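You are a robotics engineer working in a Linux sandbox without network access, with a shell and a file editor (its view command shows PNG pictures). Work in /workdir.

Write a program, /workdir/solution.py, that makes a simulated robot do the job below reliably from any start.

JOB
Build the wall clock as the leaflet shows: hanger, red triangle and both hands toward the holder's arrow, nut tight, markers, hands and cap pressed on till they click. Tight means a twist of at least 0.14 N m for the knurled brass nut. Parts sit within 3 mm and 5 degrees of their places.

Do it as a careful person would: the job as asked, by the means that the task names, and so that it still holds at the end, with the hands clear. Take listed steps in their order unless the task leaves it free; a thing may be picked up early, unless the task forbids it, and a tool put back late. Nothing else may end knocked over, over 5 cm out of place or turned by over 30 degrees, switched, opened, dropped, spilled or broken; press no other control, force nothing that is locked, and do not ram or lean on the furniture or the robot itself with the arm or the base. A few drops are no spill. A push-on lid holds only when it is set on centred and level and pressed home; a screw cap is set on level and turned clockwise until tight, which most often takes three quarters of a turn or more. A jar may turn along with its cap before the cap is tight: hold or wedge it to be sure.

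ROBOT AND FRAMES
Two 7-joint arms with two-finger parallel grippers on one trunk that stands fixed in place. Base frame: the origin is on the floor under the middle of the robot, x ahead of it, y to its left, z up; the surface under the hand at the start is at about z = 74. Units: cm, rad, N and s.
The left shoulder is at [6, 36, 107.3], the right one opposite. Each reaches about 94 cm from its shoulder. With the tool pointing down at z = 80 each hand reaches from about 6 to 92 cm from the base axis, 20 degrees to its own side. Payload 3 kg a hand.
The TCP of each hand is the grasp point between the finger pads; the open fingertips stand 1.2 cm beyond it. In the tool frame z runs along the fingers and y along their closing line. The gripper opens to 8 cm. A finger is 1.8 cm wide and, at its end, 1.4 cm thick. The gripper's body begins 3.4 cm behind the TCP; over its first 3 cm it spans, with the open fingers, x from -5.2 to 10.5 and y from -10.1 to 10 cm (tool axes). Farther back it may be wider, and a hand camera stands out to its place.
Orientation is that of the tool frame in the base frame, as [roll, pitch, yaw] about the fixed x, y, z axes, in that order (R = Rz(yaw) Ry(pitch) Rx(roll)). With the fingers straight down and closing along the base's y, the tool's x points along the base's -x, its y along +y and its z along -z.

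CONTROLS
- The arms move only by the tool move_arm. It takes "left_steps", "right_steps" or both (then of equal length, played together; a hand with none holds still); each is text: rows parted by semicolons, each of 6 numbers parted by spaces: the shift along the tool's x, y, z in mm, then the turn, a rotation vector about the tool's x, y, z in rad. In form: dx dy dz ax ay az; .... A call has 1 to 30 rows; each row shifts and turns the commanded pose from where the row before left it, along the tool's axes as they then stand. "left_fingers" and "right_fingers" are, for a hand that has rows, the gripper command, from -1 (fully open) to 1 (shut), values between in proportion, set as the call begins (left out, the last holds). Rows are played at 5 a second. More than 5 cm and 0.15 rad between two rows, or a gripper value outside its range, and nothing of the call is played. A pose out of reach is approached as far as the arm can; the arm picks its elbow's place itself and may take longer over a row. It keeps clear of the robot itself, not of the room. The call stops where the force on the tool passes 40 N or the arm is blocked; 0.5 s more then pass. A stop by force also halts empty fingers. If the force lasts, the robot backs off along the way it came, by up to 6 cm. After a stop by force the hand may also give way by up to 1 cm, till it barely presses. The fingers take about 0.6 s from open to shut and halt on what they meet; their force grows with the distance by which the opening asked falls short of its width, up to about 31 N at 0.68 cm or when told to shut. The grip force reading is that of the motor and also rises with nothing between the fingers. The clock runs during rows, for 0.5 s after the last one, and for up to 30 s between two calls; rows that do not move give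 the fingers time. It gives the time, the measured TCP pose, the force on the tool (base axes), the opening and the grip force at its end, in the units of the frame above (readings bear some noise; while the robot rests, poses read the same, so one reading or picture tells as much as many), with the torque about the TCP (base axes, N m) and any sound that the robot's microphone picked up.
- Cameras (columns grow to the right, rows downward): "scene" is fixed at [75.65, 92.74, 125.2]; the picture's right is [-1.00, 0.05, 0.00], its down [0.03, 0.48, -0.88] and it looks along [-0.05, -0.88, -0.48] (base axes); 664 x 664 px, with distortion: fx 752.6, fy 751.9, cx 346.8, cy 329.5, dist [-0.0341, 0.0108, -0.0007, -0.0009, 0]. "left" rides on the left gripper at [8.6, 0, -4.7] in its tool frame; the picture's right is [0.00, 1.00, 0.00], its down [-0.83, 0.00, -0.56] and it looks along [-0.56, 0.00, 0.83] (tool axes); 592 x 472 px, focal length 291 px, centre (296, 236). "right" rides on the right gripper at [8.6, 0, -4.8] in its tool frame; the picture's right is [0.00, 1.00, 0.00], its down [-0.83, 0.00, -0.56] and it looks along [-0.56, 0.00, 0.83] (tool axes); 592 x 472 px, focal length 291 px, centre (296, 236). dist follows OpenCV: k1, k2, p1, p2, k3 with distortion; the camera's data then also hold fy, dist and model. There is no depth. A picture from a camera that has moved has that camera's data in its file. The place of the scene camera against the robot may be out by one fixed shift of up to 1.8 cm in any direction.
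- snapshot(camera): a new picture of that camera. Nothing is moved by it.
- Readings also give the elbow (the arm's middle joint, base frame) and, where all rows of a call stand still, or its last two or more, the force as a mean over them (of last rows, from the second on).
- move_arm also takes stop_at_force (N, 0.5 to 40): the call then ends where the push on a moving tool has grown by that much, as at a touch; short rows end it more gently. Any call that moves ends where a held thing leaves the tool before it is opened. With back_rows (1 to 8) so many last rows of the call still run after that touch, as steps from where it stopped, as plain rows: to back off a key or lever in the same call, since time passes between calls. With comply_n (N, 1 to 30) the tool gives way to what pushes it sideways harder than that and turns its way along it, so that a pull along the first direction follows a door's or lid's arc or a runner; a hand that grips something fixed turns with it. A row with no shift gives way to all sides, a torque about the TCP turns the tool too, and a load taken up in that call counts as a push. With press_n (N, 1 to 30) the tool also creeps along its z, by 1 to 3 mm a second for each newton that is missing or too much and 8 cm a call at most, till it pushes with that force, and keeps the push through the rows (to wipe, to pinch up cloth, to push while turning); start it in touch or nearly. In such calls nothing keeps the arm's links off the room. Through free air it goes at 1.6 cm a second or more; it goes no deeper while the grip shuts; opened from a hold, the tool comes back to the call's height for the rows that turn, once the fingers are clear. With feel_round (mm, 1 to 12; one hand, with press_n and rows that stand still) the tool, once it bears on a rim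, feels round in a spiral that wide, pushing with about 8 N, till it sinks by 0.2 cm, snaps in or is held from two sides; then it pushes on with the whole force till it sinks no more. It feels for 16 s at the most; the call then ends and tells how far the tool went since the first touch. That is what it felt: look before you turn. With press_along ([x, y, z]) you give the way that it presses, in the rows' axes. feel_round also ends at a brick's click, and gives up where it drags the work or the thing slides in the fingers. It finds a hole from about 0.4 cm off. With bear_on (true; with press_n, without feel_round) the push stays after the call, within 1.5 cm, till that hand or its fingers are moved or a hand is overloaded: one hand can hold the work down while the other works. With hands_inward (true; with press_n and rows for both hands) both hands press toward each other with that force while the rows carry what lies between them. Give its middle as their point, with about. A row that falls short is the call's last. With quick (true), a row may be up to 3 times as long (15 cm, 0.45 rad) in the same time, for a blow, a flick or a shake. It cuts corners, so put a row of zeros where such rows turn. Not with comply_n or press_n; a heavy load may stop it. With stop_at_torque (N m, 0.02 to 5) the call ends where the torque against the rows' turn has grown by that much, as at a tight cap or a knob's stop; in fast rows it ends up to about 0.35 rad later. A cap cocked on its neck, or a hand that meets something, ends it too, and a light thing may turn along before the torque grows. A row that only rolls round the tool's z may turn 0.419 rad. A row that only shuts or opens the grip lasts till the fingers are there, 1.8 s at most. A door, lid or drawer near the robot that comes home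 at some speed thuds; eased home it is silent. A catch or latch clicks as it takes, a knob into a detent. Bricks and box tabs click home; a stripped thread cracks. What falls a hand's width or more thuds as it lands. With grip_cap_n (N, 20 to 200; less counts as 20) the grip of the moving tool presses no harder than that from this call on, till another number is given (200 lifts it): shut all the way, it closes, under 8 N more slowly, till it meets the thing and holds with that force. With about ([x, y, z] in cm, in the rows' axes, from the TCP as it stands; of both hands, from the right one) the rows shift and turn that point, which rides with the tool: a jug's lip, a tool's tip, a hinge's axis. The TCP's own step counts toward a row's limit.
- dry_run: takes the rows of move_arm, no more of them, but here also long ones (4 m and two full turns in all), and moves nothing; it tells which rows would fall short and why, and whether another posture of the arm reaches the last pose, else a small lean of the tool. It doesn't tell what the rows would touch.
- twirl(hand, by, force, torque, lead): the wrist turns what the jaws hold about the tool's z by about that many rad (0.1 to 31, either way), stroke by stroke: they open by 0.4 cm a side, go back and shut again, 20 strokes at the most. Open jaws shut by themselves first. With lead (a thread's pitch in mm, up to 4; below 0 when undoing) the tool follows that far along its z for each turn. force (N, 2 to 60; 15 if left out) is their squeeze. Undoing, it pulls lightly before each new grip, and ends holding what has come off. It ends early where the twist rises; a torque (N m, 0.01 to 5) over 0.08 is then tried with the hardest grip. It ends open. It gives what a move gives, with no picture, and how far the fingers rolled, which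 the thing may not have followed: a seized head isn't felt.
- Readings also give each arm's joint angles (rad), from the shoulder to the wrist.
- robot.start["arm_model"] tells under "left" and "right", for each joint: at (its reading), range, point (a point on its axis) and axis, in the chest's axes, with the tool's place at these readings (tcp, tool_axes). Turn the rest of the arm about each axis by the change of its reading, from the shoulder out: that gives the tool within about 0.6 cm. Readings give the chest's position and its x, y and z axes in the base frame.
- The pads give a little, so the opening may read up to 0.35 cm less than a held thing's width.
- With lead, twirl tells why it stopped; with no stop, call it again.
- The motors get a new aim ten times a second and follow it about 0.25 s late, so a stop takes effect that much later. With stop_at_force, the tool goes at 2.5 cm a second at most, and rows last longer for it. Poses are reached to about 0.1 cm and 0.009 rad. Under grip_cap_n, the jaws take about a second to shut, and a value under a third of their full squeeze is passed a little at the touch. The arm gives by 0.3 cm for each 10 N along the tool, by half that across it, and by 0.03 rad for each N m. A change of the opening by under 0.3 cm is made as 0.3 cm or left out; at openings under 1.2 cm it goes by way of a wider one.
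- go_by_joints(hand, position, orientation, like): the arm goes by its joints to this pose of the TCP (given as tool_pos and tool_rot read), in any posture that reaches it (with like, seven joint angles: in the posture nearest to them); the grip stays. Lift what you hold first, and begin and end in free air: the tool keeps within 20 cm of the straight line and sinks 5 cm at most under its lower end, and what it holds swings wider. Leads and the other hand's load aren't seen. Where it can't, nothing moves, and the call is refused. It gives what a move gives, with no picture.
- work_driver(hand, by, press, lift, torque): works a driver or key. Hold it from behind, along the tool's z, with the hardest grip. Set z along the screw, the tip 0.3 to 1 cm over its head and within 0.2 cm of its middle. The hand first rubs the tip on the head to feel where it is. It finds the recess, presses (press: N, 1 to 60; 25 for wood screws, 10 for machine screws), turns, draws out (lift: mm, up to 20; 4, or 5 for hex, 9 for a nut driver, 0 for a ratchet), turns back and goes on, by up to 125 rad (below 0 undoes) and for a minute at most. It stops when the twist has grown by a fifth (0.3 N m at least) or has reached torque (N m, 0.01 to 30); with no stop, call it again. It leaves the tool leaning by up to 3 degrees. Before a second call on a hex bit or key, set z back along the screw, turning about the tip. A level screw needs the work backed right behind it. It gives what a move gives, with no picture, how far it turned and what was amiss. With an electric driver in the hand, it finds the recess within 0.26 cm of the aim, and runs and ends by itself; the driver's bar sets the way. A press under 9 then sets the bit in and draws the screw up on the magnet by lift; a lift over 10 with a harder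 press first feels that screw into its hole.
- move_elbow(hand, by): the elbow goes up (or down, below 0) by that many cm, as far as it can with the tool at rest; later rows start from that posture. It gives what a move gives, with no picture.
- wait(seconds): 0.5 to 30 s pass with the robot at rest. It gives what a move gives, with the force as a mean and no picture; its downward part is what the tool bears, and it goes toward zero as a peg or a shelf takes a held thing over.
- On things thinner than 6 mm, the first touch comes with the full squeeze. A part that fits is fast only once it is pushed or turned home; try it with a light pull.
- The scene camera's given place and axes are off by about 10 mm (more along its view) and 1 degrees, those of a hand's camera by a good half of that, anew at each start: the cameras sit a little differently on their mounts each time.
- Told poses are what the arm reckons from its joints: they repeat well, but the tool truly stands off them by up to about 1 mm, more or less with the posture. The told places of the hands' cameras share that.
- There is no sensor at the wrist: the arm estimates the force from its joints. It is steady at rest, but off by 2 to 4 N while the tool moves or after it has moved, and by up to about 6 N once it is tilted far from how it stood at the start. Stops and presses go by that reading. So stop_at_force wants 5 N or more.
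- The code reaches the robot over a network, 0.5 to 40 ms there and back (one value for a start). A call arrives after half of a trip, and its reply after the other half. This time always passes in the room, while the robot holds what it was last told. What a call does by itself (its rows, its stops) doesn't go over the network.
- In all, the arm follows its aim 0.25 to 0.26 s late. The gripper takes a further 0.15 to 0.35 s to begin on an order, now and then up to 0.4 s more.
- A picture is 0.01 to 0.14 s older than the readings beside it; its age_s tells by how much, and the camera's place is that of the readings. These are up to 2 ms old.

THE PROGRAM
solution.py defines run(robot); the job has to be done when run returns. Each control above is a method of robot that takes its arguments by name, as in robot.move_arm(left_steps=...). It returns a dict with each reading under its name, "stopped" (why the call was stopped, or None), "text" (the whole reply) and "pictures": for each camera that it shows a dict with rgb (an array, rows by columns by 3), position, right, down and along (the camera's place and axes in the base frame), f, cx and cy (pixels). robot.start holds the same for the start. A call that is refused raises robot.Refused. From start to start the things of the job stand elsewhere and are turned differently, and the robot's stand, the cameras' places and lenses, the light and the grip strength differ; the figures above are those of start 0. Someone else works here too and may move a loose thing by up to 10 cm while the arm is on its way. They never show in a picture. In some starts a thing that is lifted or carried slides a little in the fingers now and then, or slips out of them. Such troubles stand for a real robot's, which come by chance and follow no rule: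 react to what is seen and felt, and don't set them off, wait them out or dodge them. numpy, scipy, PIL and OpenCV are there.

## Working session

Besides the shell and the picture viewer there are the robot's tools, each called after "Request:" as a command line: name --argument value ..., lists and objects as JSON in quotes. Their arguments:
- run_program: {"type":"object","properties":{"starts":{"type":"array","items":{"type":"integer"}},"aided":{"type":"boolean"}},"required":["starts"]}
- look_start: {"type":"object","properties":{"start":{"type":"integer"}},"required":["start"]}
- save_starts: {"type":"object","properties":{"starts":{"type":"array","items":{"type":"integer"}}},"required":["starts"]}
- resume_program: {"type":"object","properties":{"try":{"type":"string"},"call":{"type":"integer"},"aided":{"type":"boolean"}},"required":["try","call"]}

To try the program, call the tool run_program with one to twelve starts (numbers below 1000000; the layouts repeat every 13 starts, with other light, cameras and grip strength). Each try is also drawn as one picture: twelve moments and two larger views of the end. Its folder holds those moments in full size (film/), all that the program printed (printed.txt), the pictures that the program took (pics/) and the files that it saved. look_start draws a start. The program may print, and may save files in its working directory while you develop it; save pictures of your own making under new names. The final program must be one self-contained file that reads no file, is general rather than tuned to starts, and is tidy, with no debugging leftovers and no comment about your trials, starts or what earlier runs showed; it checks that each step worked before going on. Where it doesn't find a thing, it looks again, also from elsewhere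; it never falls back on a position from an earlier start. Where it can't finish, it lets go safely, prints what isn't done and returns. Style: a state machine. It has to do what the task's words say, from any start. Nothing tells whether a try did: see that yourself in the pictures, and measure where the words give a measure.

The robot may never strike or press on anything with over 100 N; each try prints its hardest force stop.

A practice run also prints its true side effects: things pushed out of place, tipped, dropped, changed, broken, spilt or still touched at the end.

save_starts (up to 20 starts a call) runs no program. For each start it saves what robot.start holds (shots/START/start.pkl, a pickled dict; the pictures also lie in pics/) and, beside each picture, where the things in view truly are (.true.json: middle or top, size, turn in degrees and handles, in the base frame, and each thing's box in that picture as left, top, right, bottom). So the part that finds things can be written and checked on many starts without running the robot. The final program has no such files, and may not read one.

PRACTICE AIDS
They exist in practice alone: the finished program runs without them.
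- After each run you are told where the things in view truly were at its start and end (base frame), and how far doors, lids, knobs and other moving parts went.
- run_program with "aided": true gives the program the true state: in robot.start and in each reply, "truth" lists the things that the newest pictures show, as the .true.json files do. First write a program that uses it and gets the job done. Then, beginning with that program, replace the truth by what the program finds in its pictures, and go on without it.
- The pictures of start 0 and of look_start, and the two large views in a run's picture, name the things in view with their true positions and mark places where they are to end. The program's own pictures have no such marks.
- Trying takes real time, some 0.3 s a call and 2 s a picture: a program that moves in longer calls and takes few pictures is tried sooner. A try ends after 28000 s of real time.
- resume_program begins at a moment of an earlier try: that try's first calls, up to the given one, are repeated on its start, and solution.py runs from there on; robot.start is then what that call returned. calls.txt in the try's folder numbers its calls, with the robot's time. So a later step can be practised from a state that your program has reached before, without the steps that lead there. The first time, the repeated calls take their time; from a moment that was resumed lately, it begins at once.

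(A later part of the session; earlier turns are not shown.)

```bash
cd /workdir && ls src tmp | head -100 && wc -l src/*.py && cat src/p1*.py src/p2*.py src/p3*.py
```

```text
src:
dev.py
p1_geometry.py
p2_shapes.py
p3_kit.py
p4_vision.py
p5_find.py
p6_arms.py
p7_plan.py
p8_job.py

tmp:
a.png
a1.py
a2.py
a3.py
b.png
base0.py
base1.py
cal0.pkl
cal0.py
cal1.pkl
cal1.py
col.py
e.py
ed.py
g1.py
g2.py
geo.py
h.py
last.sh
m0.png
m1.png
mm.py
mont.py
slide.py
slide2.py
st.sh
sv.py
t1.py
t10.py
t11.py
t2.py
t3.py
t4.py
t5.py
t6.py
t7.py
t8.py
t9.py
top.py
tr.py
vis0.py
x1.py
x2.py
x3.py
x3a.py
x4.py
   126 src/dev.py
    93 src/p1_geometry.py
    91 src/p2_shapes.py
   147 src/p3_kit.py
   273 src/p4_vision.py
   176 src/p5_find.py
   381 src/p6_arms.py
   286 src/p7_plan.py
   588 src/p8_job.py
  2161 total
"""Builds the wall clock kit with two arms, in the order of the leaflet.

The program is a state machine (class Job).  Every part is found in the hand cameras' pictures
by colour, measured by its edges, looked at again in the fingers and checked on its seat.

Units are cm, rad and N; the axes are the base's, with z counted from the table's top.  A thing's
pose is [x, y, z, tilt about x, tilt about y, yaw].  A hand's pose is [x, y, z, azimuth, lean,
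roll]: its camera stands out toward the azimuth, and its fingers lean that way from straight down.
"""
from contextlib import suppress
from copy import copy
from dataclasses import dataclass
from enum import Enum
from itertools import islice, product

import cv2
import numpy as np
from numpy.lib.stride_tricks import sliding_window_view
from scipy.ndimage import gaussian_filter1d, maximum_filter1d
from scipy.optimize import least_squares
from scipy.spatial.transform import Rotation

# ----------------------------------------------------------------------------------- geometry

UP = np.array([0.0, 0.0, 1.0])
TURN = 2 * np.pi


def rotation(*vector):
    return cv2.Rodrigues(np.array(vector, float))[0]


def heading(angle):
    return np.array([np.cos(angle), np.sin(angle), 0.0])


def bearing(vector):
    return np.arctan2(vector[1], vector[0])


def wrap(angle, period=TURN):
    return (angle + period / 2) % period - period / 2


def gap(a, b):
    """Distance between two places as seen from above."""
    return float(np.hypot(a[0] - b[0], a[1] - b[1]))


def level(place, yaw=0.0):
    """Pose of a thing that stands level."""
    return np.array([place[0], place[1], place[2], 0.0, 0.0, yaw])


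def thing_axes(pose):
    return rotation(pose[3], pose[4], 0) @ rotation(0, 0, pose[5])


def thing_pose(place, axes):
    hinge = np.cross(UP, axes[:, 2])
    size = np.linalg.norm(hinge)
    tilt = hinge * np.arctan2(size, axes[2, 2]) / size if size > 1e-9 else np.zeros(3)
    return np.r_[place, tilt[:2], bearing(rotation(*-tilt) @ axes[:, 0])]


def tilt_of(pose):
    return float(np.hypot(pose[3], pose[4]))


def on(pose, points):
    """Base frame places of points given in a thing's own frame."""
    return np.asarray(points, float) @ thing_axes(pose).T + pose[:3]


def hand_axes(azimuth, lean=0.0, roll=0.0):
    return (rotation(0, 0, azimuth) @ np.diag([1.0, -1.0, -1.0])
            @ rotation(0, lean, 0) @ rotation(roll, 0, 0))


def attitude(axes):
    """Azimuth, lean and roll of a hand's axes."""
    return np.array([bearing(axes[:, 0]), np.arcsin(axes[2, 0]), np.arctan2(-axes[2, 1], -axes[2, 2])])


def hand_pose(place, azimuth, lean=0.0, point=(0, 0, 0), roll=0.0):
    """The pose that brings a point of the tool frame to a place."""
    return np.r_[np.asarray(place[:3]) - hand_axes(azimuth, lean, roll) @ point, azimuth, lean, roll]


def moved(pose, shift=(0, 0, 0), up=0.0):
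    return np.r_[pose[:3] + shift + up * UP, pose[3:]]


# ------------------------------------------------------------------------- outlines of things

# An edge lies between two faces, given by the elevations of their normals in degrees.  It
# counts where it stands against the background; a crease also where both faces are in view.
FOOT, BRIM = (-90, 0), (0, 90)
TOP, UNDERSIDE = (90, 90), (-90, -90)


class Shape:
    """The edges of a thing in its own frame.  Level edges run counter-clockwise."""

    def __init__(self, tint=None, lid=0.0):
        self.tint = tint
        self.lid = lid                # radius of a disc round the origin that hides what is under it
        self.points = np.zeros((0, 3))
        self.tangents = np.zeros((0, 3))
        self.normals = np.zeros((0, 2, 3))
        self.creases = np.zeros(0, bool)
        self.walls = []

    def _add(self, points, tangents, faces, crease):
        rise = np.radians(faces)[None, :, None]
        normals = np.cos(rise) * np.cross(tangents, UP)[:, None] + np.sin(rise) * UP
        self.points = np.vstack([self.points, points])
        self.tangents = np.vstack([self.tangents, tangents])
        self.normals = np.vstack([self.normals, normals])
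        self.creases = np.r_[self.creases, np.full(len(points), crease or faces[0] == faces[1])]
        return self

    def ring(self, radius, z, faces=TOP, centre=(0, 0), count=32, crease=False):
        angle = np.arange(count) * TURN / count
        cos, sin, zero = np.cos(angle), np.sin(angle), np.zeros(count)
        points = np.c_[centre[0] + radius * cos, centre[1] + radius * sin, zero + z]
        return self._add(points, np.c_[-sin, cos, zero], faces, crease)

    def line(self, start, end, z, faces=TOP, count=12):
        start, end = np.r_[start, z], np.r_[end, z]
        share = 0.05 + 0.9 * (np.arange(count)[:, None] + 0.5) / count
        along = (end - start) / np.linalg.norm(end - start)
        return self._add(start + share * (end - start), np.tile(along, (count, 1)), faces, False)

    def polygon(self, corners, z, faces=TOP, count=12):
        for start, end in zip(corners, corners[1:] + corners[:1]):
            self.line(start, end, z, faces, count)
        return self

    def wall(self, radius, low, high, count=5):
        """The two flanks of a cylinder round the z axis."""
        self.walls.append((radius, low + (high - low) * (np.arange(count) + 0.5) / count))
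        return self

    def stud(self, profile, creases=False):
        """A convex turned body; the profile lists (radius, z) from its foot to its top."""
        steps = np.diff(profile, axis=0)
        rises = [-90, *np.degrees(np.arctan2(-steps[:, 0], steps[:, 1])), 90]
        for k, (radius, z) in enumerate(profile):
            self.ring(radius, z, (rises[k], rises[k + 1]), crease=creases)
        return self.wall(*profile[0], profile[1][1])

    def tube(self, radius, height, bore):
        return self.stud([(radius, 0), (radius, height)], True).ring(bore, height).ring(bore, 0, UNDERSIDE)

    def outline(self, eye):
        """Points and tangents of the edges that an eye sees, all in the thing's frame."""
        facing = (self.normals * (eye - self.points)[:, None]).sum(2) > 0
        seen = (facing[:, 0] != facing[:, 1]) | (facing[:, 0] & self.creases)
        points, tangents = [self.points[seen]], [self.tangents[seen]]
        away = np.hypot(eye[0], eye[1])
        for radius, heights in self.walls:
            if away > radius + 0.15 * abs(eye[2]):
                for sign in (1, -1):
                    flank = heading(bearing(eye) + sign * np.arccos(radius / away))
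                    points.append(radius * flank + heights[:, None] * UP)
                    tangents.append(np.tile(UP, (len(heights), 1)))
        points, tangents = np.vstack(points), np.vstack(tangents)
        if self.lid and eye[2] > 0:
            crossing = points + (eye - points) * points[:, 2:] / (points[:, 2:] - eye[2])
            seen = (points[:, 2] >= 0) | (np.linalg.norm(crossing, axis=1) > self.lid)
            points, tangents = points[seen], tangents[seen]
        return points, tangents


def rectangle(length, width):
    x, y = length / 2, width / 2
    return [(x, -y), (x, y), (-x, y), (-x, -y)]


def circle(radius, z=0.0, count=24):
    return np.array([radius * heading(k * TURN / count) + z * UP for k in range(count)])


# ------------------------------------------------------------------------------------ the kit

WARM, DARK = (0.7, 0.0, -0.7), (-0.58, -0.58, -0.58)      # how wood and rubber differ from the rest

HOLDER_SIZE, CLAMPS, HOLDER_TOP = (23.54, 21.05), (2.6, 26.0), 0.87
HOLDER_FACE = rectangle(*HOLDER_SIZE)
HOLDER = Shape(WARM).polygon(HOLDER_FACE, 0, BRIM, count=25)
POCKET = np.array([-1.25, 0.0, 0.03])                     # in the holder's frame; x is the arrow
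POCKET_WIDTH, POCKET_FLOOR, POCKET_WALL = 7.0, HOLDER_TOP + POCKET[2], 1.7
POCKET_PLAY = 0.033                                       # how far the movement can turn in it, either way
POSTS, POST_TOP = [POCKET + (x, y, 0) for x, y in rectangle(11.04, 11.04)], 3.25
ARROW = np.array([[9.5, 0.5, 0], [9.5, -0.5, 0], [10.2, 0, 0]])

SHAFT_BRASS, SHAFT_SLEEVE, SHAFT_TIP = 4.2, 5.25, 6.7     # their tops, above the movement's foot
MOVEMENT_FACE, MOVEMENT_TOP = rectangle(5.57, 5.57), 1.92
IN_POCKET = Shape().polygon(MOVEMENT_FACE, MOVEMENT_TOP, BRIM, 16).wall(0.395, 2.3, 4.1).wall(0.26, 4.4, 5.2)


def movement_case():
    return Shape().polygon(MOVEMENT_FACE, MOVEMENT_TOP, BRIM, 16).polygon(MOVEMENT_FACE, 0.17, FOOT, 16)


def with_hanger(shape):
    corners = [(3.2, -0.8), (5.2, -0.8), (5.2, 0.8), (3.2, 0.8)]
    for start, end in zip(corners, corners[1:]):
        shape.line(start, end, 0.1)
    return shape.ring(0.4, 0.1, centre=(4.2, 0), count=12)


CASE, HANGER = movement_case(), with_hanger(Shape())

DIAL_RADIUS, DIAL_THICK, STAND_RADIUS = 9.5, 1.0, 4.2
DIAL_STAND, DIAL_SEAT = 7.0, 4.3                          # its face, on the stand and in place
TRIANGLE = [(4.27, -1.22), (6.36, 0.0), (4.27, 1.22)]
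HOLES = circle(7.8, count=12)                             # counter-clockwise from the triangle
GOLD_HOLES, WHITE_HOLES = (0, 3, 9, 6), (1, 2, 11, 4, 10, 8, 5, 7)        # the far ones first
PIN, PIN_RADIUS = 0.75, 0.24


def dial_shape(filled=(), bare=False):
    """The dial, with its face's middle as origin and markers standing in some holes."""
    shape = Shape().ring(DIAL_RADIUS, 0, BRIM, count=120).ring(DIAL_RADIUS, -DIAL_THICK, FOOT, count=120)
    for k, hole in enumerate(HOLES[:, :2]):
        gold = k in GOLD_HOLES
        if k in filled:
            shape.ring(0.75 if gold else 0.45, 1.08, (45, 90), hole, 12, crease=True)
            shape.ring(0.95 if gold else 0.65, 0.88, TOP, hole, 12)
        else:
            shape.ring(1.17 if gold else 0.62, 0, TOP, hole, 16).ring(0.285, 0, TOP, hole, 10)
    return (shape.ring(0.43, 0, count=16) if bare else shape).polygon(TRIANGLE, 0, count=6)


@dataclass(eq=False)
class Tray:
    name: str
    size: tuple
    top: float
    bars: tuple = ()               # the middles of the tops of the bars that carry its flat parts


BAR = (0.8, 3.9)
BOARD = Tray("parts board", (25, 11), 0.8, bars=((-9, 2.75, 0.8), (-3, 2.75, 0.8)))
BLOCK = Tray("marker block", (25, 8.4), 1.4)
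ON_SIDE, FLIPPED = np.pi / 2, np.pi - 1e-3


@dataclass(eq=False)
class Part:
    """A part that is pinched, with the middle of its underside as origin."""
    name: str
    colour: str
    radius: float                  # where it is pinched
    height: float
    shape: Shape
    seat: float                    # where it ends
    bite: float                    # how far below its top the fingertips reach
    sink: tuple                    # heights over its seat: to which it is lowered, and at which it is on
    tray: Tray = None
    slots: list = ()               # where it waits, in the tray's frame
    rests: tuple = (0.0,)          # the tilts at which it may lie after a fall
    holes: tuple = (None,)         # of the dial, which take it; None is the middle
    pin: float = 0.0
    body: float = 0.0              # half the width of a case under the pinched part
    blade: float = 0.0             # how far a blade or hanger stands out along its x
    clicks: bool = False
    resting: float = 0.0           # how high over its seat it stays when it is only set on

    @property
    def entry(self):
        """The height over its seat at which it meets what takes it."""
        if self.body:
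            return POCKET_WALL - POCKET_FLOOR
        return self.pin or POCKET_FLOOR + SHAFT_TIP - self.seat

    @property
    def extent(self):
        return max(self.radius, self.blade)

    @property
    def hull(self):
        """Points on it, of which one is the lowest however it lies."""
        return np.vstack([self.shape.points, circle(self.radius), -self.pin * UP])

    @property
    def skin(self):
        """Points that show its colour from all sides."""
        if self.body:
            return circle(0.75 * self.body, MOVEMENT_TOP, 8)
        spine = [(share * self.blade, 0, 0.12) for share in (0.35, 0.5, 0.65, 0.8) if self.blade]
        return np.vstack([circle(0.68 * self.radius, 0.6 * self.height, 8), *spine])


def marker(name, colour, radius, columns, holes, propped):
    shape = Shape(lid=radius).stud([(radius, 0), (radius, 0.8), (radius - 0.2, 1.0)], creases=True) \
        .wall(PIN_RADIUS, -0.55, -0.05, 4).ring(0.12, -0.72, (-90, -30), count=8)
    return Part(name, colour, radius, 1.0, shape, seat=4.36, bite=0.68, sink=(0.1, 0.4), tray=BLOCK,
                slots=[(-10.5 + 4.2 * k, y, 0) for k in columns for y in (-2.2, 2.2)],
                rests=(0.0, *propped, ON_SIDE, FLIPPED), holes=holes, pin=PIN)


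def clock_hand(name, colour, bore, widths, length, slot, seat, on_at):
    corners = [(1.0, -widths[0]), (length - 0.78, -widths[1]), (length, 0), (length - 0.78, widths[1]), (1.0, widths[0])]
    shape = Shape().tube(0.7, 0.8, bore)
    for start, end, count in zip(corners, corners[1:], (14, 4, 4, 14)):
        shape.line(start, end, 0.15, BRIM, count).line(start, end, 0.08, FOOT, count)
    return Part(name, colour, 0.7, 0.8, shape, seat, bite=0.6, sink=(0.0, on_at), tray=BOARD, slots=[slot],
                rests=(0.0, ON_SIDE, FLIPPED), blade=length, clicks=True)


MOVEMENT = Part("movement", "black", 0.395, SHAFT_BRASS, with_hanger(movement_case()),
                seat=POCKET_FLOOR, bite=0.95, sink=(-0.15, 0.35), rests=(0.0, 0.2, 0.45), body=2.8, blade=5.3)
SPACER = Part("red spacer", "red", 1.4, 0.4, Shape().tube(1.4, 0.4, 0.45),
              seat=2.9, bite=0.65, sink=(0.35, 1.0), tray=BOARD, slots=BOARD.bars[:1])
WASHER = Part("washer", "steel", 1.05, 0.16, Shape().ring(1.05, 0.16).ring(0.455, 0.16),
              seat=4.3, bite=0.5, sink=(0.42, 0.55), tray=BOARD, slots=BOARD.bars[1:])
NUT = Part("nut", "brass", 1.1, 0.8, Shape().tube(1.11, 0.8, 0.435),
           seat=4.46, bite=0.6, sink=(0.3, 0.56), tray=BOARD, slots=[(3, 2.75, 0)], rests=(0.0, ON_SIDE), resting=0.4)
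GOLD = marker("gold marker", "brass", 0.95, (0, 1), GOLD_HOLES, propped=[0.72])
WHITE = marker("white marker", "white", 0.65, (2, 3, 4, 5), WHITE_HOLES, propped=[0.96, 2.36])
HOUR = clock_hand("hour hand", "orange", 0.273, (0.455, 0.38), 4.38, (-10, -2.75, 0), 5.4, 0.45)
MINUTE = clock_hand("minute hand", "white", 0.171, (0.35, 0.27), 6.38, (1, -2.75, 0), 6.25, 0.9)
CAP = Part("cap", "black", 0.65, 1.1, Shape().stud([(0.65, 0), (0.65, 0.8), (0.5, 0.99), (0.2, 1.09)]),
           seat=7.1, bite=0.85, sink=(0.0, 0.3), tray=BOARD, slots=[(9, 2.75, 0)],
           rests=(0.0, ON_SIDE, 2.25, 2.7, FLIPPED), clicks=True)
SMALL_PARTS = (SPACER, WASHER, NUT, GOLD, WHITE, HOUR, MINUTE, CAP)
```

```bash
cd /workdir && cat src/p4*.py src/p5*.py
```

```text
# ------------------------------------------------------------------------------------- vision

CAMERA = np.array([8.6, 0.0, -4.72])                      # nominal mount, in the tool frame
CAMERA_AXES = rotation(0, -0.5974, 0) @ rotation(0, 0, np.pi / 2)
PAD_EDGES = [((0.709, 0.75, 1.094), (0.709, 0.25, 1.094)),            # y counts from the pad's face
             ((0.915, 0.94, -0.35), (0.915, 0.94, 0.65)),
             ((-0.65, 0.801, -0.613), (0.6, 0.801, -0.613)),
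             ((-0.863, 0.25, -0.559), (-0.863, 0.65, -0.559))]

# Hue (degrees), saturation and brightness, once the table has been made neutral and 1 bright.
COLOURS = {
    "wood": ((18, 52), (0.24, 1.0), (0.45, 9)),
    "red": ((-22, 14), (0.3, 1.0), (0.3, 9)),
    "orange": ((12, 31), (0.62, 1.0), (0.3, 9)),
    "brass": ((31, 56), (0.56, 1.0), (0.25, 9)),
    "steel": ((-999, 999), (0.0, 0.2), (0.4, 1.5)),
    "white": ((-999, 999), (0.0, 0.2), (0.75, 9)),
    "black": ((-999, 999), (0.0, 0.45), (0.0, 0.5)),
    "blue": ((175, 270), (0.25, 1.0), (0.1, 9)),
}


def likeness(rgb, colour):
    """How much each pixel is of a colour, from 0 to 1."""
    hue, saturation, value = np.moveaxis(cv2.cvtColor(rgb, cv2.COLOR_RGB2HSV), -1, 0)
    channels = ((hue + 60) % 360 - 60, saturation, value)
    share = 1.0
    for x, (low, high), soft in zip(channels, COLOURS[colour], (5, 0.08, 0.15)):
        share = share * np.clip(1 + np.minimum(x - low, high - x) / soft, 0, 1)
    return share.astype(np.float32)


def table_colour(rgb):
    """The colour of the table, which fills most of an overview."""
    pixels = rgb[:280:3, ::3].reshape(-1, 3).astype(np.float32) + 1
    colour = np.median(pixels, 0)
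    for _ in range(3):
        stray = np.ptp(pixels / colour, axis=1) + 0.3 * np.abs((pixels / colour).mean(1) - 1)
        colour = np.median(pixels[stray < np.median(stray)], 0)
    return colour.astype(np.float32)


class View:
    """A hand camera's picture, with the camera's place corrected by its mount error."""

    def __init__(self, picture, shift, hand, opening, white, mount):
        self.rgb, self.white = np.asarray(picture["rgb"], np.float32) / white, white
        self.hand, self.opening = hand, opening
        self.focal = picture["f"]
        self.centre = np.array([picture["cx"], picture["cy"]]) - 0.5
        self.told_eye = picture["position"] + shift
        u, _, vt = np.linalg.svd(np.array([picture["right"], picture["down"], picture["along"]]).T)
        self.told_axes = u @ vt
        self.offset = (self.told_eye - hand[:3]) @ hand_axes(*hand[3:])
        self.set_mount(mount)
        self.free = self._beside_fingers()

    def set_mount(self, mount):
        self.eye = self.told_eye + self.told_axes @ mount[:3]
        self.axes = self.told_axes @ rotation(*mount[3:6])

    def _beside_fingers(self):
        free = np.zeros(self.rgb.shape[:2], np.uint8)
        free[3:(432 if self.opening > 3.5 else -3), 3:-3] = 1
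        pad = [(x, y, z) for x in (-1.0, 1.0) for y in (0.03, 1.5) for z in (-0.7, 1.25)]
        link = [(x, y, z) for x in (-1.2, 1.3) for y, z in ((0.2, -0.5), (1.5, -0.3), (1.5, -3.4), (4.0, -3.4))]
        return self._blanked(free, [self.from_tool((np.array(body) + [0, self.opening / 2, 0]) * [1, side, 1])
                                    for side in (1, -1) for body in (pad, link)])

    def _blanked(self, free, bodies):
        for corners in bodies:
            cv2.fillConvexPoly(free, cv2.convexHull(np.round(self.project(corners)).astype(np.int32)), 0)
        return free

    def without(self, bodies):
        """The same view, blind to some convex bodies that are given by their corners."""
        view = copy(self)
        view.free = self._blanked(self.free.copy(), bodies)
        return view

    def from_tool(self, points):
        """Base frame places of tool frame points, as the told camera place has them."""
        return (np.asarray(points) - self.offset) @ CAMERA_AXES @ self.told_axes.T + self.told_eye

    def project(self, points):
        seen = (points - self.eye) @ self.axes
        return seen[..., :2] / np.maximum(seen[..., 2:], 0.1) * self.focal + self.centre

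    def cast(self, pixel, z):
        """Where the ray of a pixel meets a level plane."""
        ray = self.axes @ np.r_[(pixel - self.centre) / self.focal, 1.0]
        return self.eye + ray * (z - self.eye[2]) / ray[2]

    def middle(self, z):
        """The middle of what a view straight down shows beyond the fingers, at a height."""
        return self.cast(self.centre - [0, 50], z)

    def scale(self, place):
        """Pixels per cm at a place."""
        return self.focal / max((place[:3] - self.eye) @ self.axes[:, 2], 1.0)

    def sample(self, pixels, image=None):
        pixels = np.asarray(pixels, np.float32)
        return cv2.remap(self.rgb if image is None else image, pixels, None, cv2.INTER_LINEAR)

    def sees(self, pixels):
        return self.sample(pixels[None], self.free)[0] > 0

    def share(self, points, colour):
        """How much the points that are in view are of a colour."""
        pixels = self.project(np.asarray(points))
        pixels = pixels[self.sees(pixels)]
        return float(likeness(self.sample(pixels[None]), colour).mean()) if len(pixels) else 0.0

    def across(self, points, tangents):
        """Pixels of edge points, and the picture's directions across the edges."""
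        pixels = self.project(points)
        along = self.project(points + 0.01 * tangents) - pixels
        normals = np.c_[-along[:, 1], along[:, 0]]
        return pixels, normals / np.maximum(np.linalg.norm(normals, axis=1, keepdims=True), 1e-9)

    def edges(self, pixels, normals, reach, tint=None):
        """The strongest edge within reach of each pixel, and whether there is one."""
        steps = np.arange(-reach - 2, reach + 2.01, 0.5)
        along = np.c_[normals[:, 1], -normals[:, 0]][:, None]
        line = pixels[:, None] + steps[None, :, None] * normals[:, None]
        profile = sum(self.sample(line + k * along) for k in (-0.8, 0, 0.8)) / 3
        slope = 2 * gaussian_filter1d(profile, 1.5, axis=1, order=1)
        strength = np.linalg.norm(slope, axis=2) if tint is None else -slope @ np.array(tint)
        best = np.argmax(strength[:, 4:-4], 1) + 4
        before, peak, after = (strength[np.arange(len(best)), best + k] for k in (-1, 0, 1))
        bend = np.minimum(before - 2 * peak + after, -1e-9)
        found = (peak >= before) & (peak >= after) & (peak > 0.025)
        offset = steps[best] + 0.25 * np.clip((before - after) / bend, -1, 1)
        return pixels + offset[:, None] * normals, found


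def visible_outline(view, shape, pose):
    """A shape's edge points that the view shows: in its frame, as pixels, and their normals."""
    axes = thing_axes(pose)
    points, tangents = shape.outline((view.eye - pose[:3]) @ axes)
    pixels, normals = view.across(points @ axes.T + pose[:3], tangents @ axes.T)
    seen = view.sees(pixels)
    return points[seen], pixels[seen], normals[seen]


def level_grid(middle, span, cell):
    grid = np.arange(-span, span + 1) * cell
    return np.dstack([*np.meshgrid(middle[0] + grid, middle[1] + grid), np.full((len(grid),) * 2, middle[2])])


def match(view, colour, patch, near, radius, yaws=(0.0,), cell=0.25, rim=0.75):
    """Where a level patch of a colour, set off from what is round it, fits best.

    Returns the pose and a score from 0 (no contrast) to 1.
    """
    half = int((np.linalg.norm(patch, axis=1).max() + rim) / cell) + 1
    plane = level_grid(near, int(radius / cell) + half, cell)
    pixels = view.project(plane)
    plan = likeness(view.sample(pixels), colour) * view.sample(pixels, view.free)
    brush = cv2.getStructuringElement(cv2.MORPH_ELLIPSE, (2 * round(rim / cell) + 1,) * 2)
    best = (level(near), -1.0)
    for yaw in yaws:
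        inside = np.zeros((2 * half + 1,) * 2, np.float32)
        corners = np.array(patch)[:, :2] @ rotation(0, 0, yaw)[:2, :2].T / cell + half
        cv2.fillPoly(inside, [np.round(16 * corners).astype(np.int32)], 1.0, shift=4)
        around = cv2.dilate(inside, brush) - inside
        scores = cv2.matchTemplate(plan, inside / inside.sum() - around / around.sum(), cv2.TM_CCORR)
        _, score, _, (column, row) = cv2.minMaxLoc(scores)
        if score > best[1]:
            best = (level(plane[row + half, column + half], yaw), score)
    return best


class Plan:
    """A view laid on a level plane, for trying a part's outline at all shifts at once."""

    def __init__(self, view, part, middle, reach, cell):
        self.eye, self.part, self.middle, self.cell = view.eye, part, middle, cell
        self.margin = int((1.5 * part.extent + 1.5) / cell)
        pixels = view.project(level_grid(middle, reach + self.margin, cell))
        rgb, free = view.sample(pixels), view.sample(pixels, view.free).astype(np.float32)
        dy, dx = np.gradient(cv2.GaussianBlur(rgb, (0, 0), 0.8), axis=(0, 1))
        slopes = np.array([np.linalg.norm(dx * np.cos(a) + dy * np.sin(a), axis=2) for a in np.arange(8) * np.pi / 8])
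        edges = np.clip((slopes - np.roll(slopes, 4, 0)) / (slopes + 0.02), 0, 1)
        maps = np.array([*(edges * free), likeness(rgb, part.colour) * free, free], np.float32)
        self.maps = sliding_window_view(maps, (2 * reach + 1,) * 2, axis=(1, 2))

    def laid(self, points):
        share = (self.middle[2] - self.eye[2]) / (points[:, 2:] - self.eye[2])
        return (self.eye + share * (points - self.eye) - self.middle)[:, :2] / self.cell + self.margin

    def mean(self, layer, spots):
        columns, rows = np.clip(np.round(spots).astype(int), 0, 2 * self.margin).T
        return self.maps[layer, rows, columns].sum(0) / np.maximum(self.maps[-1, rows, columns].sum(0), 0.7 * len(rows))

    def scores(self, pose):
        points, tangents = self.part.shape.outline((self.eye - pose[:3]) @ thing_axes(pose))
        spots = self.laid(on(pose, points))
        along = self.laid(on(pose, points + 0.01 * tangents)) - spots
        across = np.round(np.arctan2(along[:, 0], -along[:, 1]) * 8 / np.pi).astype(int) % 8
        return self.mean(across, spots) * np.minimum(1, 1.4 * self.mean(-2, self.laid(on(pose, self.part.skin))))


def scan(views, part, poses, radius):
    """Which of some poses near each other, shifted by up to a radius, fits edges and colour best.

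    Returns the pose and a score from 0 to 1.
    """
    middle = np.mean([on(pose, part.skin).mean(0) for pose in poses], 0)
    cell = 1 / min(views[0].scale(middle), 16)
    reach = int(radius / cell) + 1
    plans = [Plan(view, part, middle, reach, cell) for view in views]
    best = (poses[0], -1.0)
    for pose in poses:
        _, score, _, corner = cv2.minMaxLoc(np.mean([plan.scores(pose) for plan in plans], 0))
        if score > best[1]:
            best = (moved(pose, np.r_[(np.array(corner) - reach) * cell, 0]), score)
    return best


def snap(view, shape, pose, radius):
    """Shifts a pose, by up to a radius, to where its outline lies on the most edges."""
    _, pixels, normals = visible_outline(view, shape, pose)
    if len(pixels) < 8:
        return pose
    smooth = cv2.GaussianBlur(view.rgb, (0, 0), 0.8)
    reach = max(2, int(radius * view.scale(pose)))
    shifts = np.mgrid[-reach:reach + 1, -reach:reach + 1].reshape(2, -1).T
    shifts = shifts[np.linalg.norm(shifts, axis=1) <= reach]
    spots = pixels[None] + shifts[:, None]
    slope = view.sample(spots + 0.7 * normals, smooth) - view.sample(spots - 0.7 * normals, smooth)
    score = np.sqrt(np.linalg.norm(slope, axis=2)).mean(1)
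    return moved(pose, view.cast(view.project(pose[:3]) + shifts[np.argmax(score)], pose[2]) - pose[:3])


def softened(misses, width):
    """Misses shrunk beyond a width, so that stray edges weigh little in a least squares fit."""
    return np.sign(misses) * width * np.sqrt(np.log1p((misses / width) ** 2))


def fit(views, shape, pose, spread, reach=(4, 2.5, 1.5, 1.5)):
    """Lays a shape's outline on the edges in some views.

    spread tells how far each number of the pose may be off (0 holds it).  Returns the pose
    and the share of the outline that was found.
    """
    start, spread = np.array(pose, float), np.array(spread, float)
    loose = spread > 0
    numbers, support = start.copy(), 0.0
    for pixels_off in reach:
        sightings, expected = [], 0
        for view in views:
            points, pixels, normals = visible_outline(view, shape, numbers)
            if len(points):
                grain = max(1.0, view.scale(start) / 20)      # from close by, half a millimetre counts as a pixel
                edge, found = view.edges(pixels, normals, pixels_off * grain, shape.tint)
                sightings.append((view, points[found], edge[found], normals[found] / grain))
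                expected += len(points)
        if sum(len(sighting[1]) for sighting in sightings) < 10:
            return start, 0.0

        def misses(change):
            numbers[loose] = start[loose] + change * spread[loose]
            off = np.concatenate([((view.project(on(numbers, points)) - edge) * normals).sum(1)
                                  for view, points, edge, normals in sightings])
            return np.r_[softened(off, max(0.7, pixels_off / 2.5)), change]

        result = least_squares(misses, (numbers - start)[loose] / spread[loose], xtol=1e-4, ftol=1e-4)
        support = np.count_nonzero(np.abs(misses(result.x)[:-loose.sum()]) < 0.73) / expected
    return numbers, support


# ----------------------------------------------------------------------------- finding things

HALF_TURN = np.radians(np.arange(-90, 90, 3))
ROUGH = (8, 5, 3, 2)                                      # edge reaches from a coarse match on


def find_board(view, face, near, radius, heights=(0.0,)):
    """A wooden board with its top at the height of near; its yaw is known up to half a turn."""
    pose, score = max((match(view, "wood", face, near[:3] + height * UP, radius, HALF_TURN)
                       for height in heights), key=lambda found: found[1])
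    pose, support = fit([view], Shape(WARM).polygon(face, 0, count=20), pose,
                        (1, 1, 0.05 + np.ptp(heights), 0, 0, 0.1), (5, 3, 2))
    return pose if score > 0.7 and support > 0.6 else None


def find_holder(view, near, radius):
    """The holder, with its x along the arrow, in the view of a camera not yet calibrated."""
    pose = find_board(view, HOLDER_FACE, near, radius, heights=(-2, -1, 0, 1, 2))
    if pose is None:
        return None
    for candidate in (pose, pose + [0, 0, 0, 0, 0, np.pi]):
        if view.share(on(candidate, ARROW), "red") > 0.3:
            return level(candidate, wrap(candidate[5]))
    return None


def find_dial(view, near, radius):
    """The dial without markers, its face at about the height of near."""
    pose, score = match(view, "blue", circle(DIAL_RADIUS), near, radius, rim=1.0)
    if score < 0.3:
        return None
    pose = snap(view, Shape().ring(DIAL_RADIUS, 0, count=90), pose, 2.0)
    rings = np.vstack([HOLES[k] + circle(0.75) for k in GOLD_HOLES])
    triangle = np.array([(4.7, 0.5, 0), (4.7, -0.5, 0), (4.7, 0, 0), (5.2, 0, 0), (5.7, 0, 0)])
    poses = [level(pose, yaw) for yaw in np.radians(np.arange(-180, 180, 1.5))]
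    pose = max(poses, key=lambda p: view.share(on(p, rings), "wood") + view.share(on(p, triangle), "red"))
    pose, support = fit([view], dial_shape(bare=True), pose, (1, 1, 1, 0.01, 0.01, 0.1), (2.5, 2, 1.5, 1.5))
    return pose if support > 0.5 and view.share(on(pose, triangle), "red") > 0.2 else None


def find_movement(view, near, radius):
    """Roughly where the movement stands on its foot, at the height of near."""
    pose, score = match(view, "black", MOVEMENT_FACE, near[:3] + 1.6 * UP, radius, HALF_TURN[15:45], 0.15, 0.9)
    pose = snap(view, CASE, moved(pose, up=-1.6), 1.2)
    pose, support = fit([view], CASE, pose, (1, 1, 0.3, 0, 0, 0.3), ROUGH)
    return pose if score > 0.5 and support > 0.5 else None


def face_hanger(views, pose):
    """Turns the movement's pose by quarter turns till its x points at the hanger."""
    poses = [pose + [0, 0, 0, 0, 0, k * np.pi / 2] for k in range(4)]
    evidence = []
    for candidate in poses:
        seen = []
        for view in views:
            _, pixels, normals = visible_outline(view, HANGER, candidate)
            steps = np.arange(-3, 3.1, 0.5)[None, :, None] * normals[:, None]
            if len(pixels):
                profile = view.sample(pixels[:, None] + steps, cv2.GaussianBlur(view.rgb, (0, 0), 1.0))
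                seen.extend(np.linalg.norm(profile[:, 3:] - profile[:, :-3], axis=2).max(1))
        evidence.append(np.percentile(seen, 40) if seen else 0.0)
    runner_up, best = np.argsort(evidence)[-2:]
    return poses[best] if evidence[best] > 1.6 * evidence[runner_up] else None


def find_stock(view, tray, near, radius):
    """A tray's pose, and by kind the poses of the parts that wait in their places on it."""
    pose = find_board(view, rectangle(*tray.size), near, radius)
    if pose is None:
        return None
    ways = []
    for way in (pose, pose + [0, 0, 0, 0, 0, np.pi]):
        found = {part: [scan([view], part, [level(place, way[5])], 0.4) for place in on(way, part.slots)]
                 for part in SMALL_PARTS if part.tray is tray}
        ways.append((way, {part: [p for p, score in own if score > 0.25] for part, own in found.items()}))
    return max(ways, key=lambda way: sum(map(len, way[1].values())))


def resting_poses(part, place, fine=False):
    """The ways in which a part can lie on level ground, with its middle over a place."""
    spins = np.arange(0, TURN, 0.07 if fine else 0.2)
    poses = [level(place)] if part.pin else []            # with its pin in a hole
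    for tilt in part.rests:
        if np.sin(tilt) < 0.1:
            turns = [(spin, 0) for spin in spins] if part.blade else [(0, 0)]
        elif part.body:
            turns = [(way, spin) for way in np.arange(0, TURN, np.pi / 4) for spin in np.arange(24) * TURN / 24]
        else:
            turns = [(way, spin * np.pi / 2) for way in np.arange(0, TURN, np.pi / (24 if fine else 12))
                     for spin in ((1, -1) if part.blade else (0,))]
        for way, spin in turns:
            axes = rotation(0, 0, way) @ rotation(0, tilt, 0) @ rotation(0, 0, spin)
            middle = axes[:, 2] * min(part.height, MOVEMENT_TOP) / 2
            poses.append(thing_pose(place[:3] - [middle[0], middle[1], (part.hull @ axes[2]).min()], axes))
    return poses


def swivelled(pose, hinge):
    """The poses to which a part may slide between pads that close along a hinge."""
    return [thing_pose(pose[:3], rotation(*tip * hinge) @ thing_axes(pose) @ rotation(0, 0, turn))
            for tip in np.linspace(-0.36, 0.36, 7) for turn in np.linspace(-0.6, 0.6, 31)]


def measure(views, part, pose):
    """Measures a part that may have slid.  It tilts only if the edges ask for it; one view can't tell its height."""
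    best, support = fit(views, part.shape, pose, (0.08, 0.08, 0, 0, 0, 0.05 * bool(part.blade)), (3, 2, 1.5))
    margin = 0.1 if gap(best, pose) < 0.15 else 0.0
    starts = [pose, snap(views[0], part.shape, pose, 0.7)]
    if part.blade:
        starts.append(scan(views, part, swivelled(pose, hand_axes(*views[0].hand[3:])[:, 1]), 0.5)[0])
    spread = (0.3, 0.3, 0.3 * (len(views) > 1), 0.15, 0.15, 0.15 * bool(part.blade))
    for start in starts:
        other, share = fit(views, part.shape, start, spread, ROUGH)
        if share > support + margin:
            best, support, margin = other, share, 0.0
    return best, support


def find_on_seat(views, part, seat, anyhow=False):
    """A part's pose on its seat; with anyhow also where it has stuck on its way there, or turned far."""
    heights = np.arange(0, part.entry + 0.1, 0.15) if anyhow else part.resting + np.array([0, 0.15, 0.3])
    turns = [0] if not part.blade else np.arange(-31, 32) * 0.1 if anyhow else np.arange(-12, 13) * 0.04
    pose, score = scan(views, part, [seat + [0, 0, height, 0, 0, turn] for height in heights for turn in turns], 0.1)
    pose, support = fit(views, part.shape, pose, (0.05, 0.05, 0.15, 0.05, 0.05, 0.1 * bool(part.blade)))
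    return pose if score > 0.2 and support > 0.45 else None


def finger_edges(opening):
    """Points and tangents, in the tool frame, on the edges of the dark finger pads."""
    share = np.linspace(0, 1, 6)[:, None]
    points, tangents = [], []
    for side in (1, -1):
        for start, end in np.array(PAD_EDGES) + [0, opening / 2, 0]:
            points.append((start + share * (end - start)) * [1, side, 1])
            tangents.append(np.tile((end - start) * [side, 1, side], (len(share), 1)))
    return np.vstack(points), np.vstack(tangents)


def calibrate(views, holder, mount):
    """Finds a camera's mount error, and the holder's pose, from the holder's and the pads' edges.

    Returns both, and the share of those edges that they explain.
    """
    numbers, offset = np.r_[mount, holder], np.mean([view.offset for view in views], 0)
    for view in views:
        view.offset = offset
    for holder_reach, pad_reach in ((3, 0), (1.6, 0), (0.8, 0), (0.3, 0), (0.2, 10), (0.2, 5), (0.15, 3), (0.15, 2)):
        sightings, expected = [], 0
        for view in views:
            view.set_mount(numbers)
            points, pixels, normals = visible_outline(view, HOLDER, numbers[6:])
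            reach = max(2.0, holder_reach * view.scale(numbers[6:]))
            if len(points):
                edge, found = view.edges(pixels, normals, reach, WARM)
                sightings.append((view, True, points[found], edge[found], normals[found], reach))
                expected += len(points)
            if pad_reach:
                points, tangents = finger_edges(view.opening)
                points, ahead = view.from_tool(points), view.from_tool(points + tangents)
                pixels, normals = view.across(points, ahead - points)
                edge, found = view.edges(pixels, normals, pad_reach, DARK)
                sightings.append((view, False, points[found], edge[found], normals[found], pad_reach))
                expected += len(points)

        def misses(trial):
            parts = []
            for view, of_holder, points, edge, normals, reach in sightings:
                view.set_mount(trial)
                off = ((view.project(on(trial[6:], points) if of_holder else points) - edge) * normals).sum(1)
                parts.append(softened(off * (0.5 if of_holder else 1.0), max(0.3, reach / 7)))
            return np.concatenate(parts)

        numbers = least_squares(misses, numbers, x_scale=[1, 1, 1, 0.03, 0.03, 0.03] * 2, ftol=1e-5).x
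    return numbers[:6], numbers[6:], np.count_nonzero(np.abs(misses(numbers)) < 0.45) / expected
```

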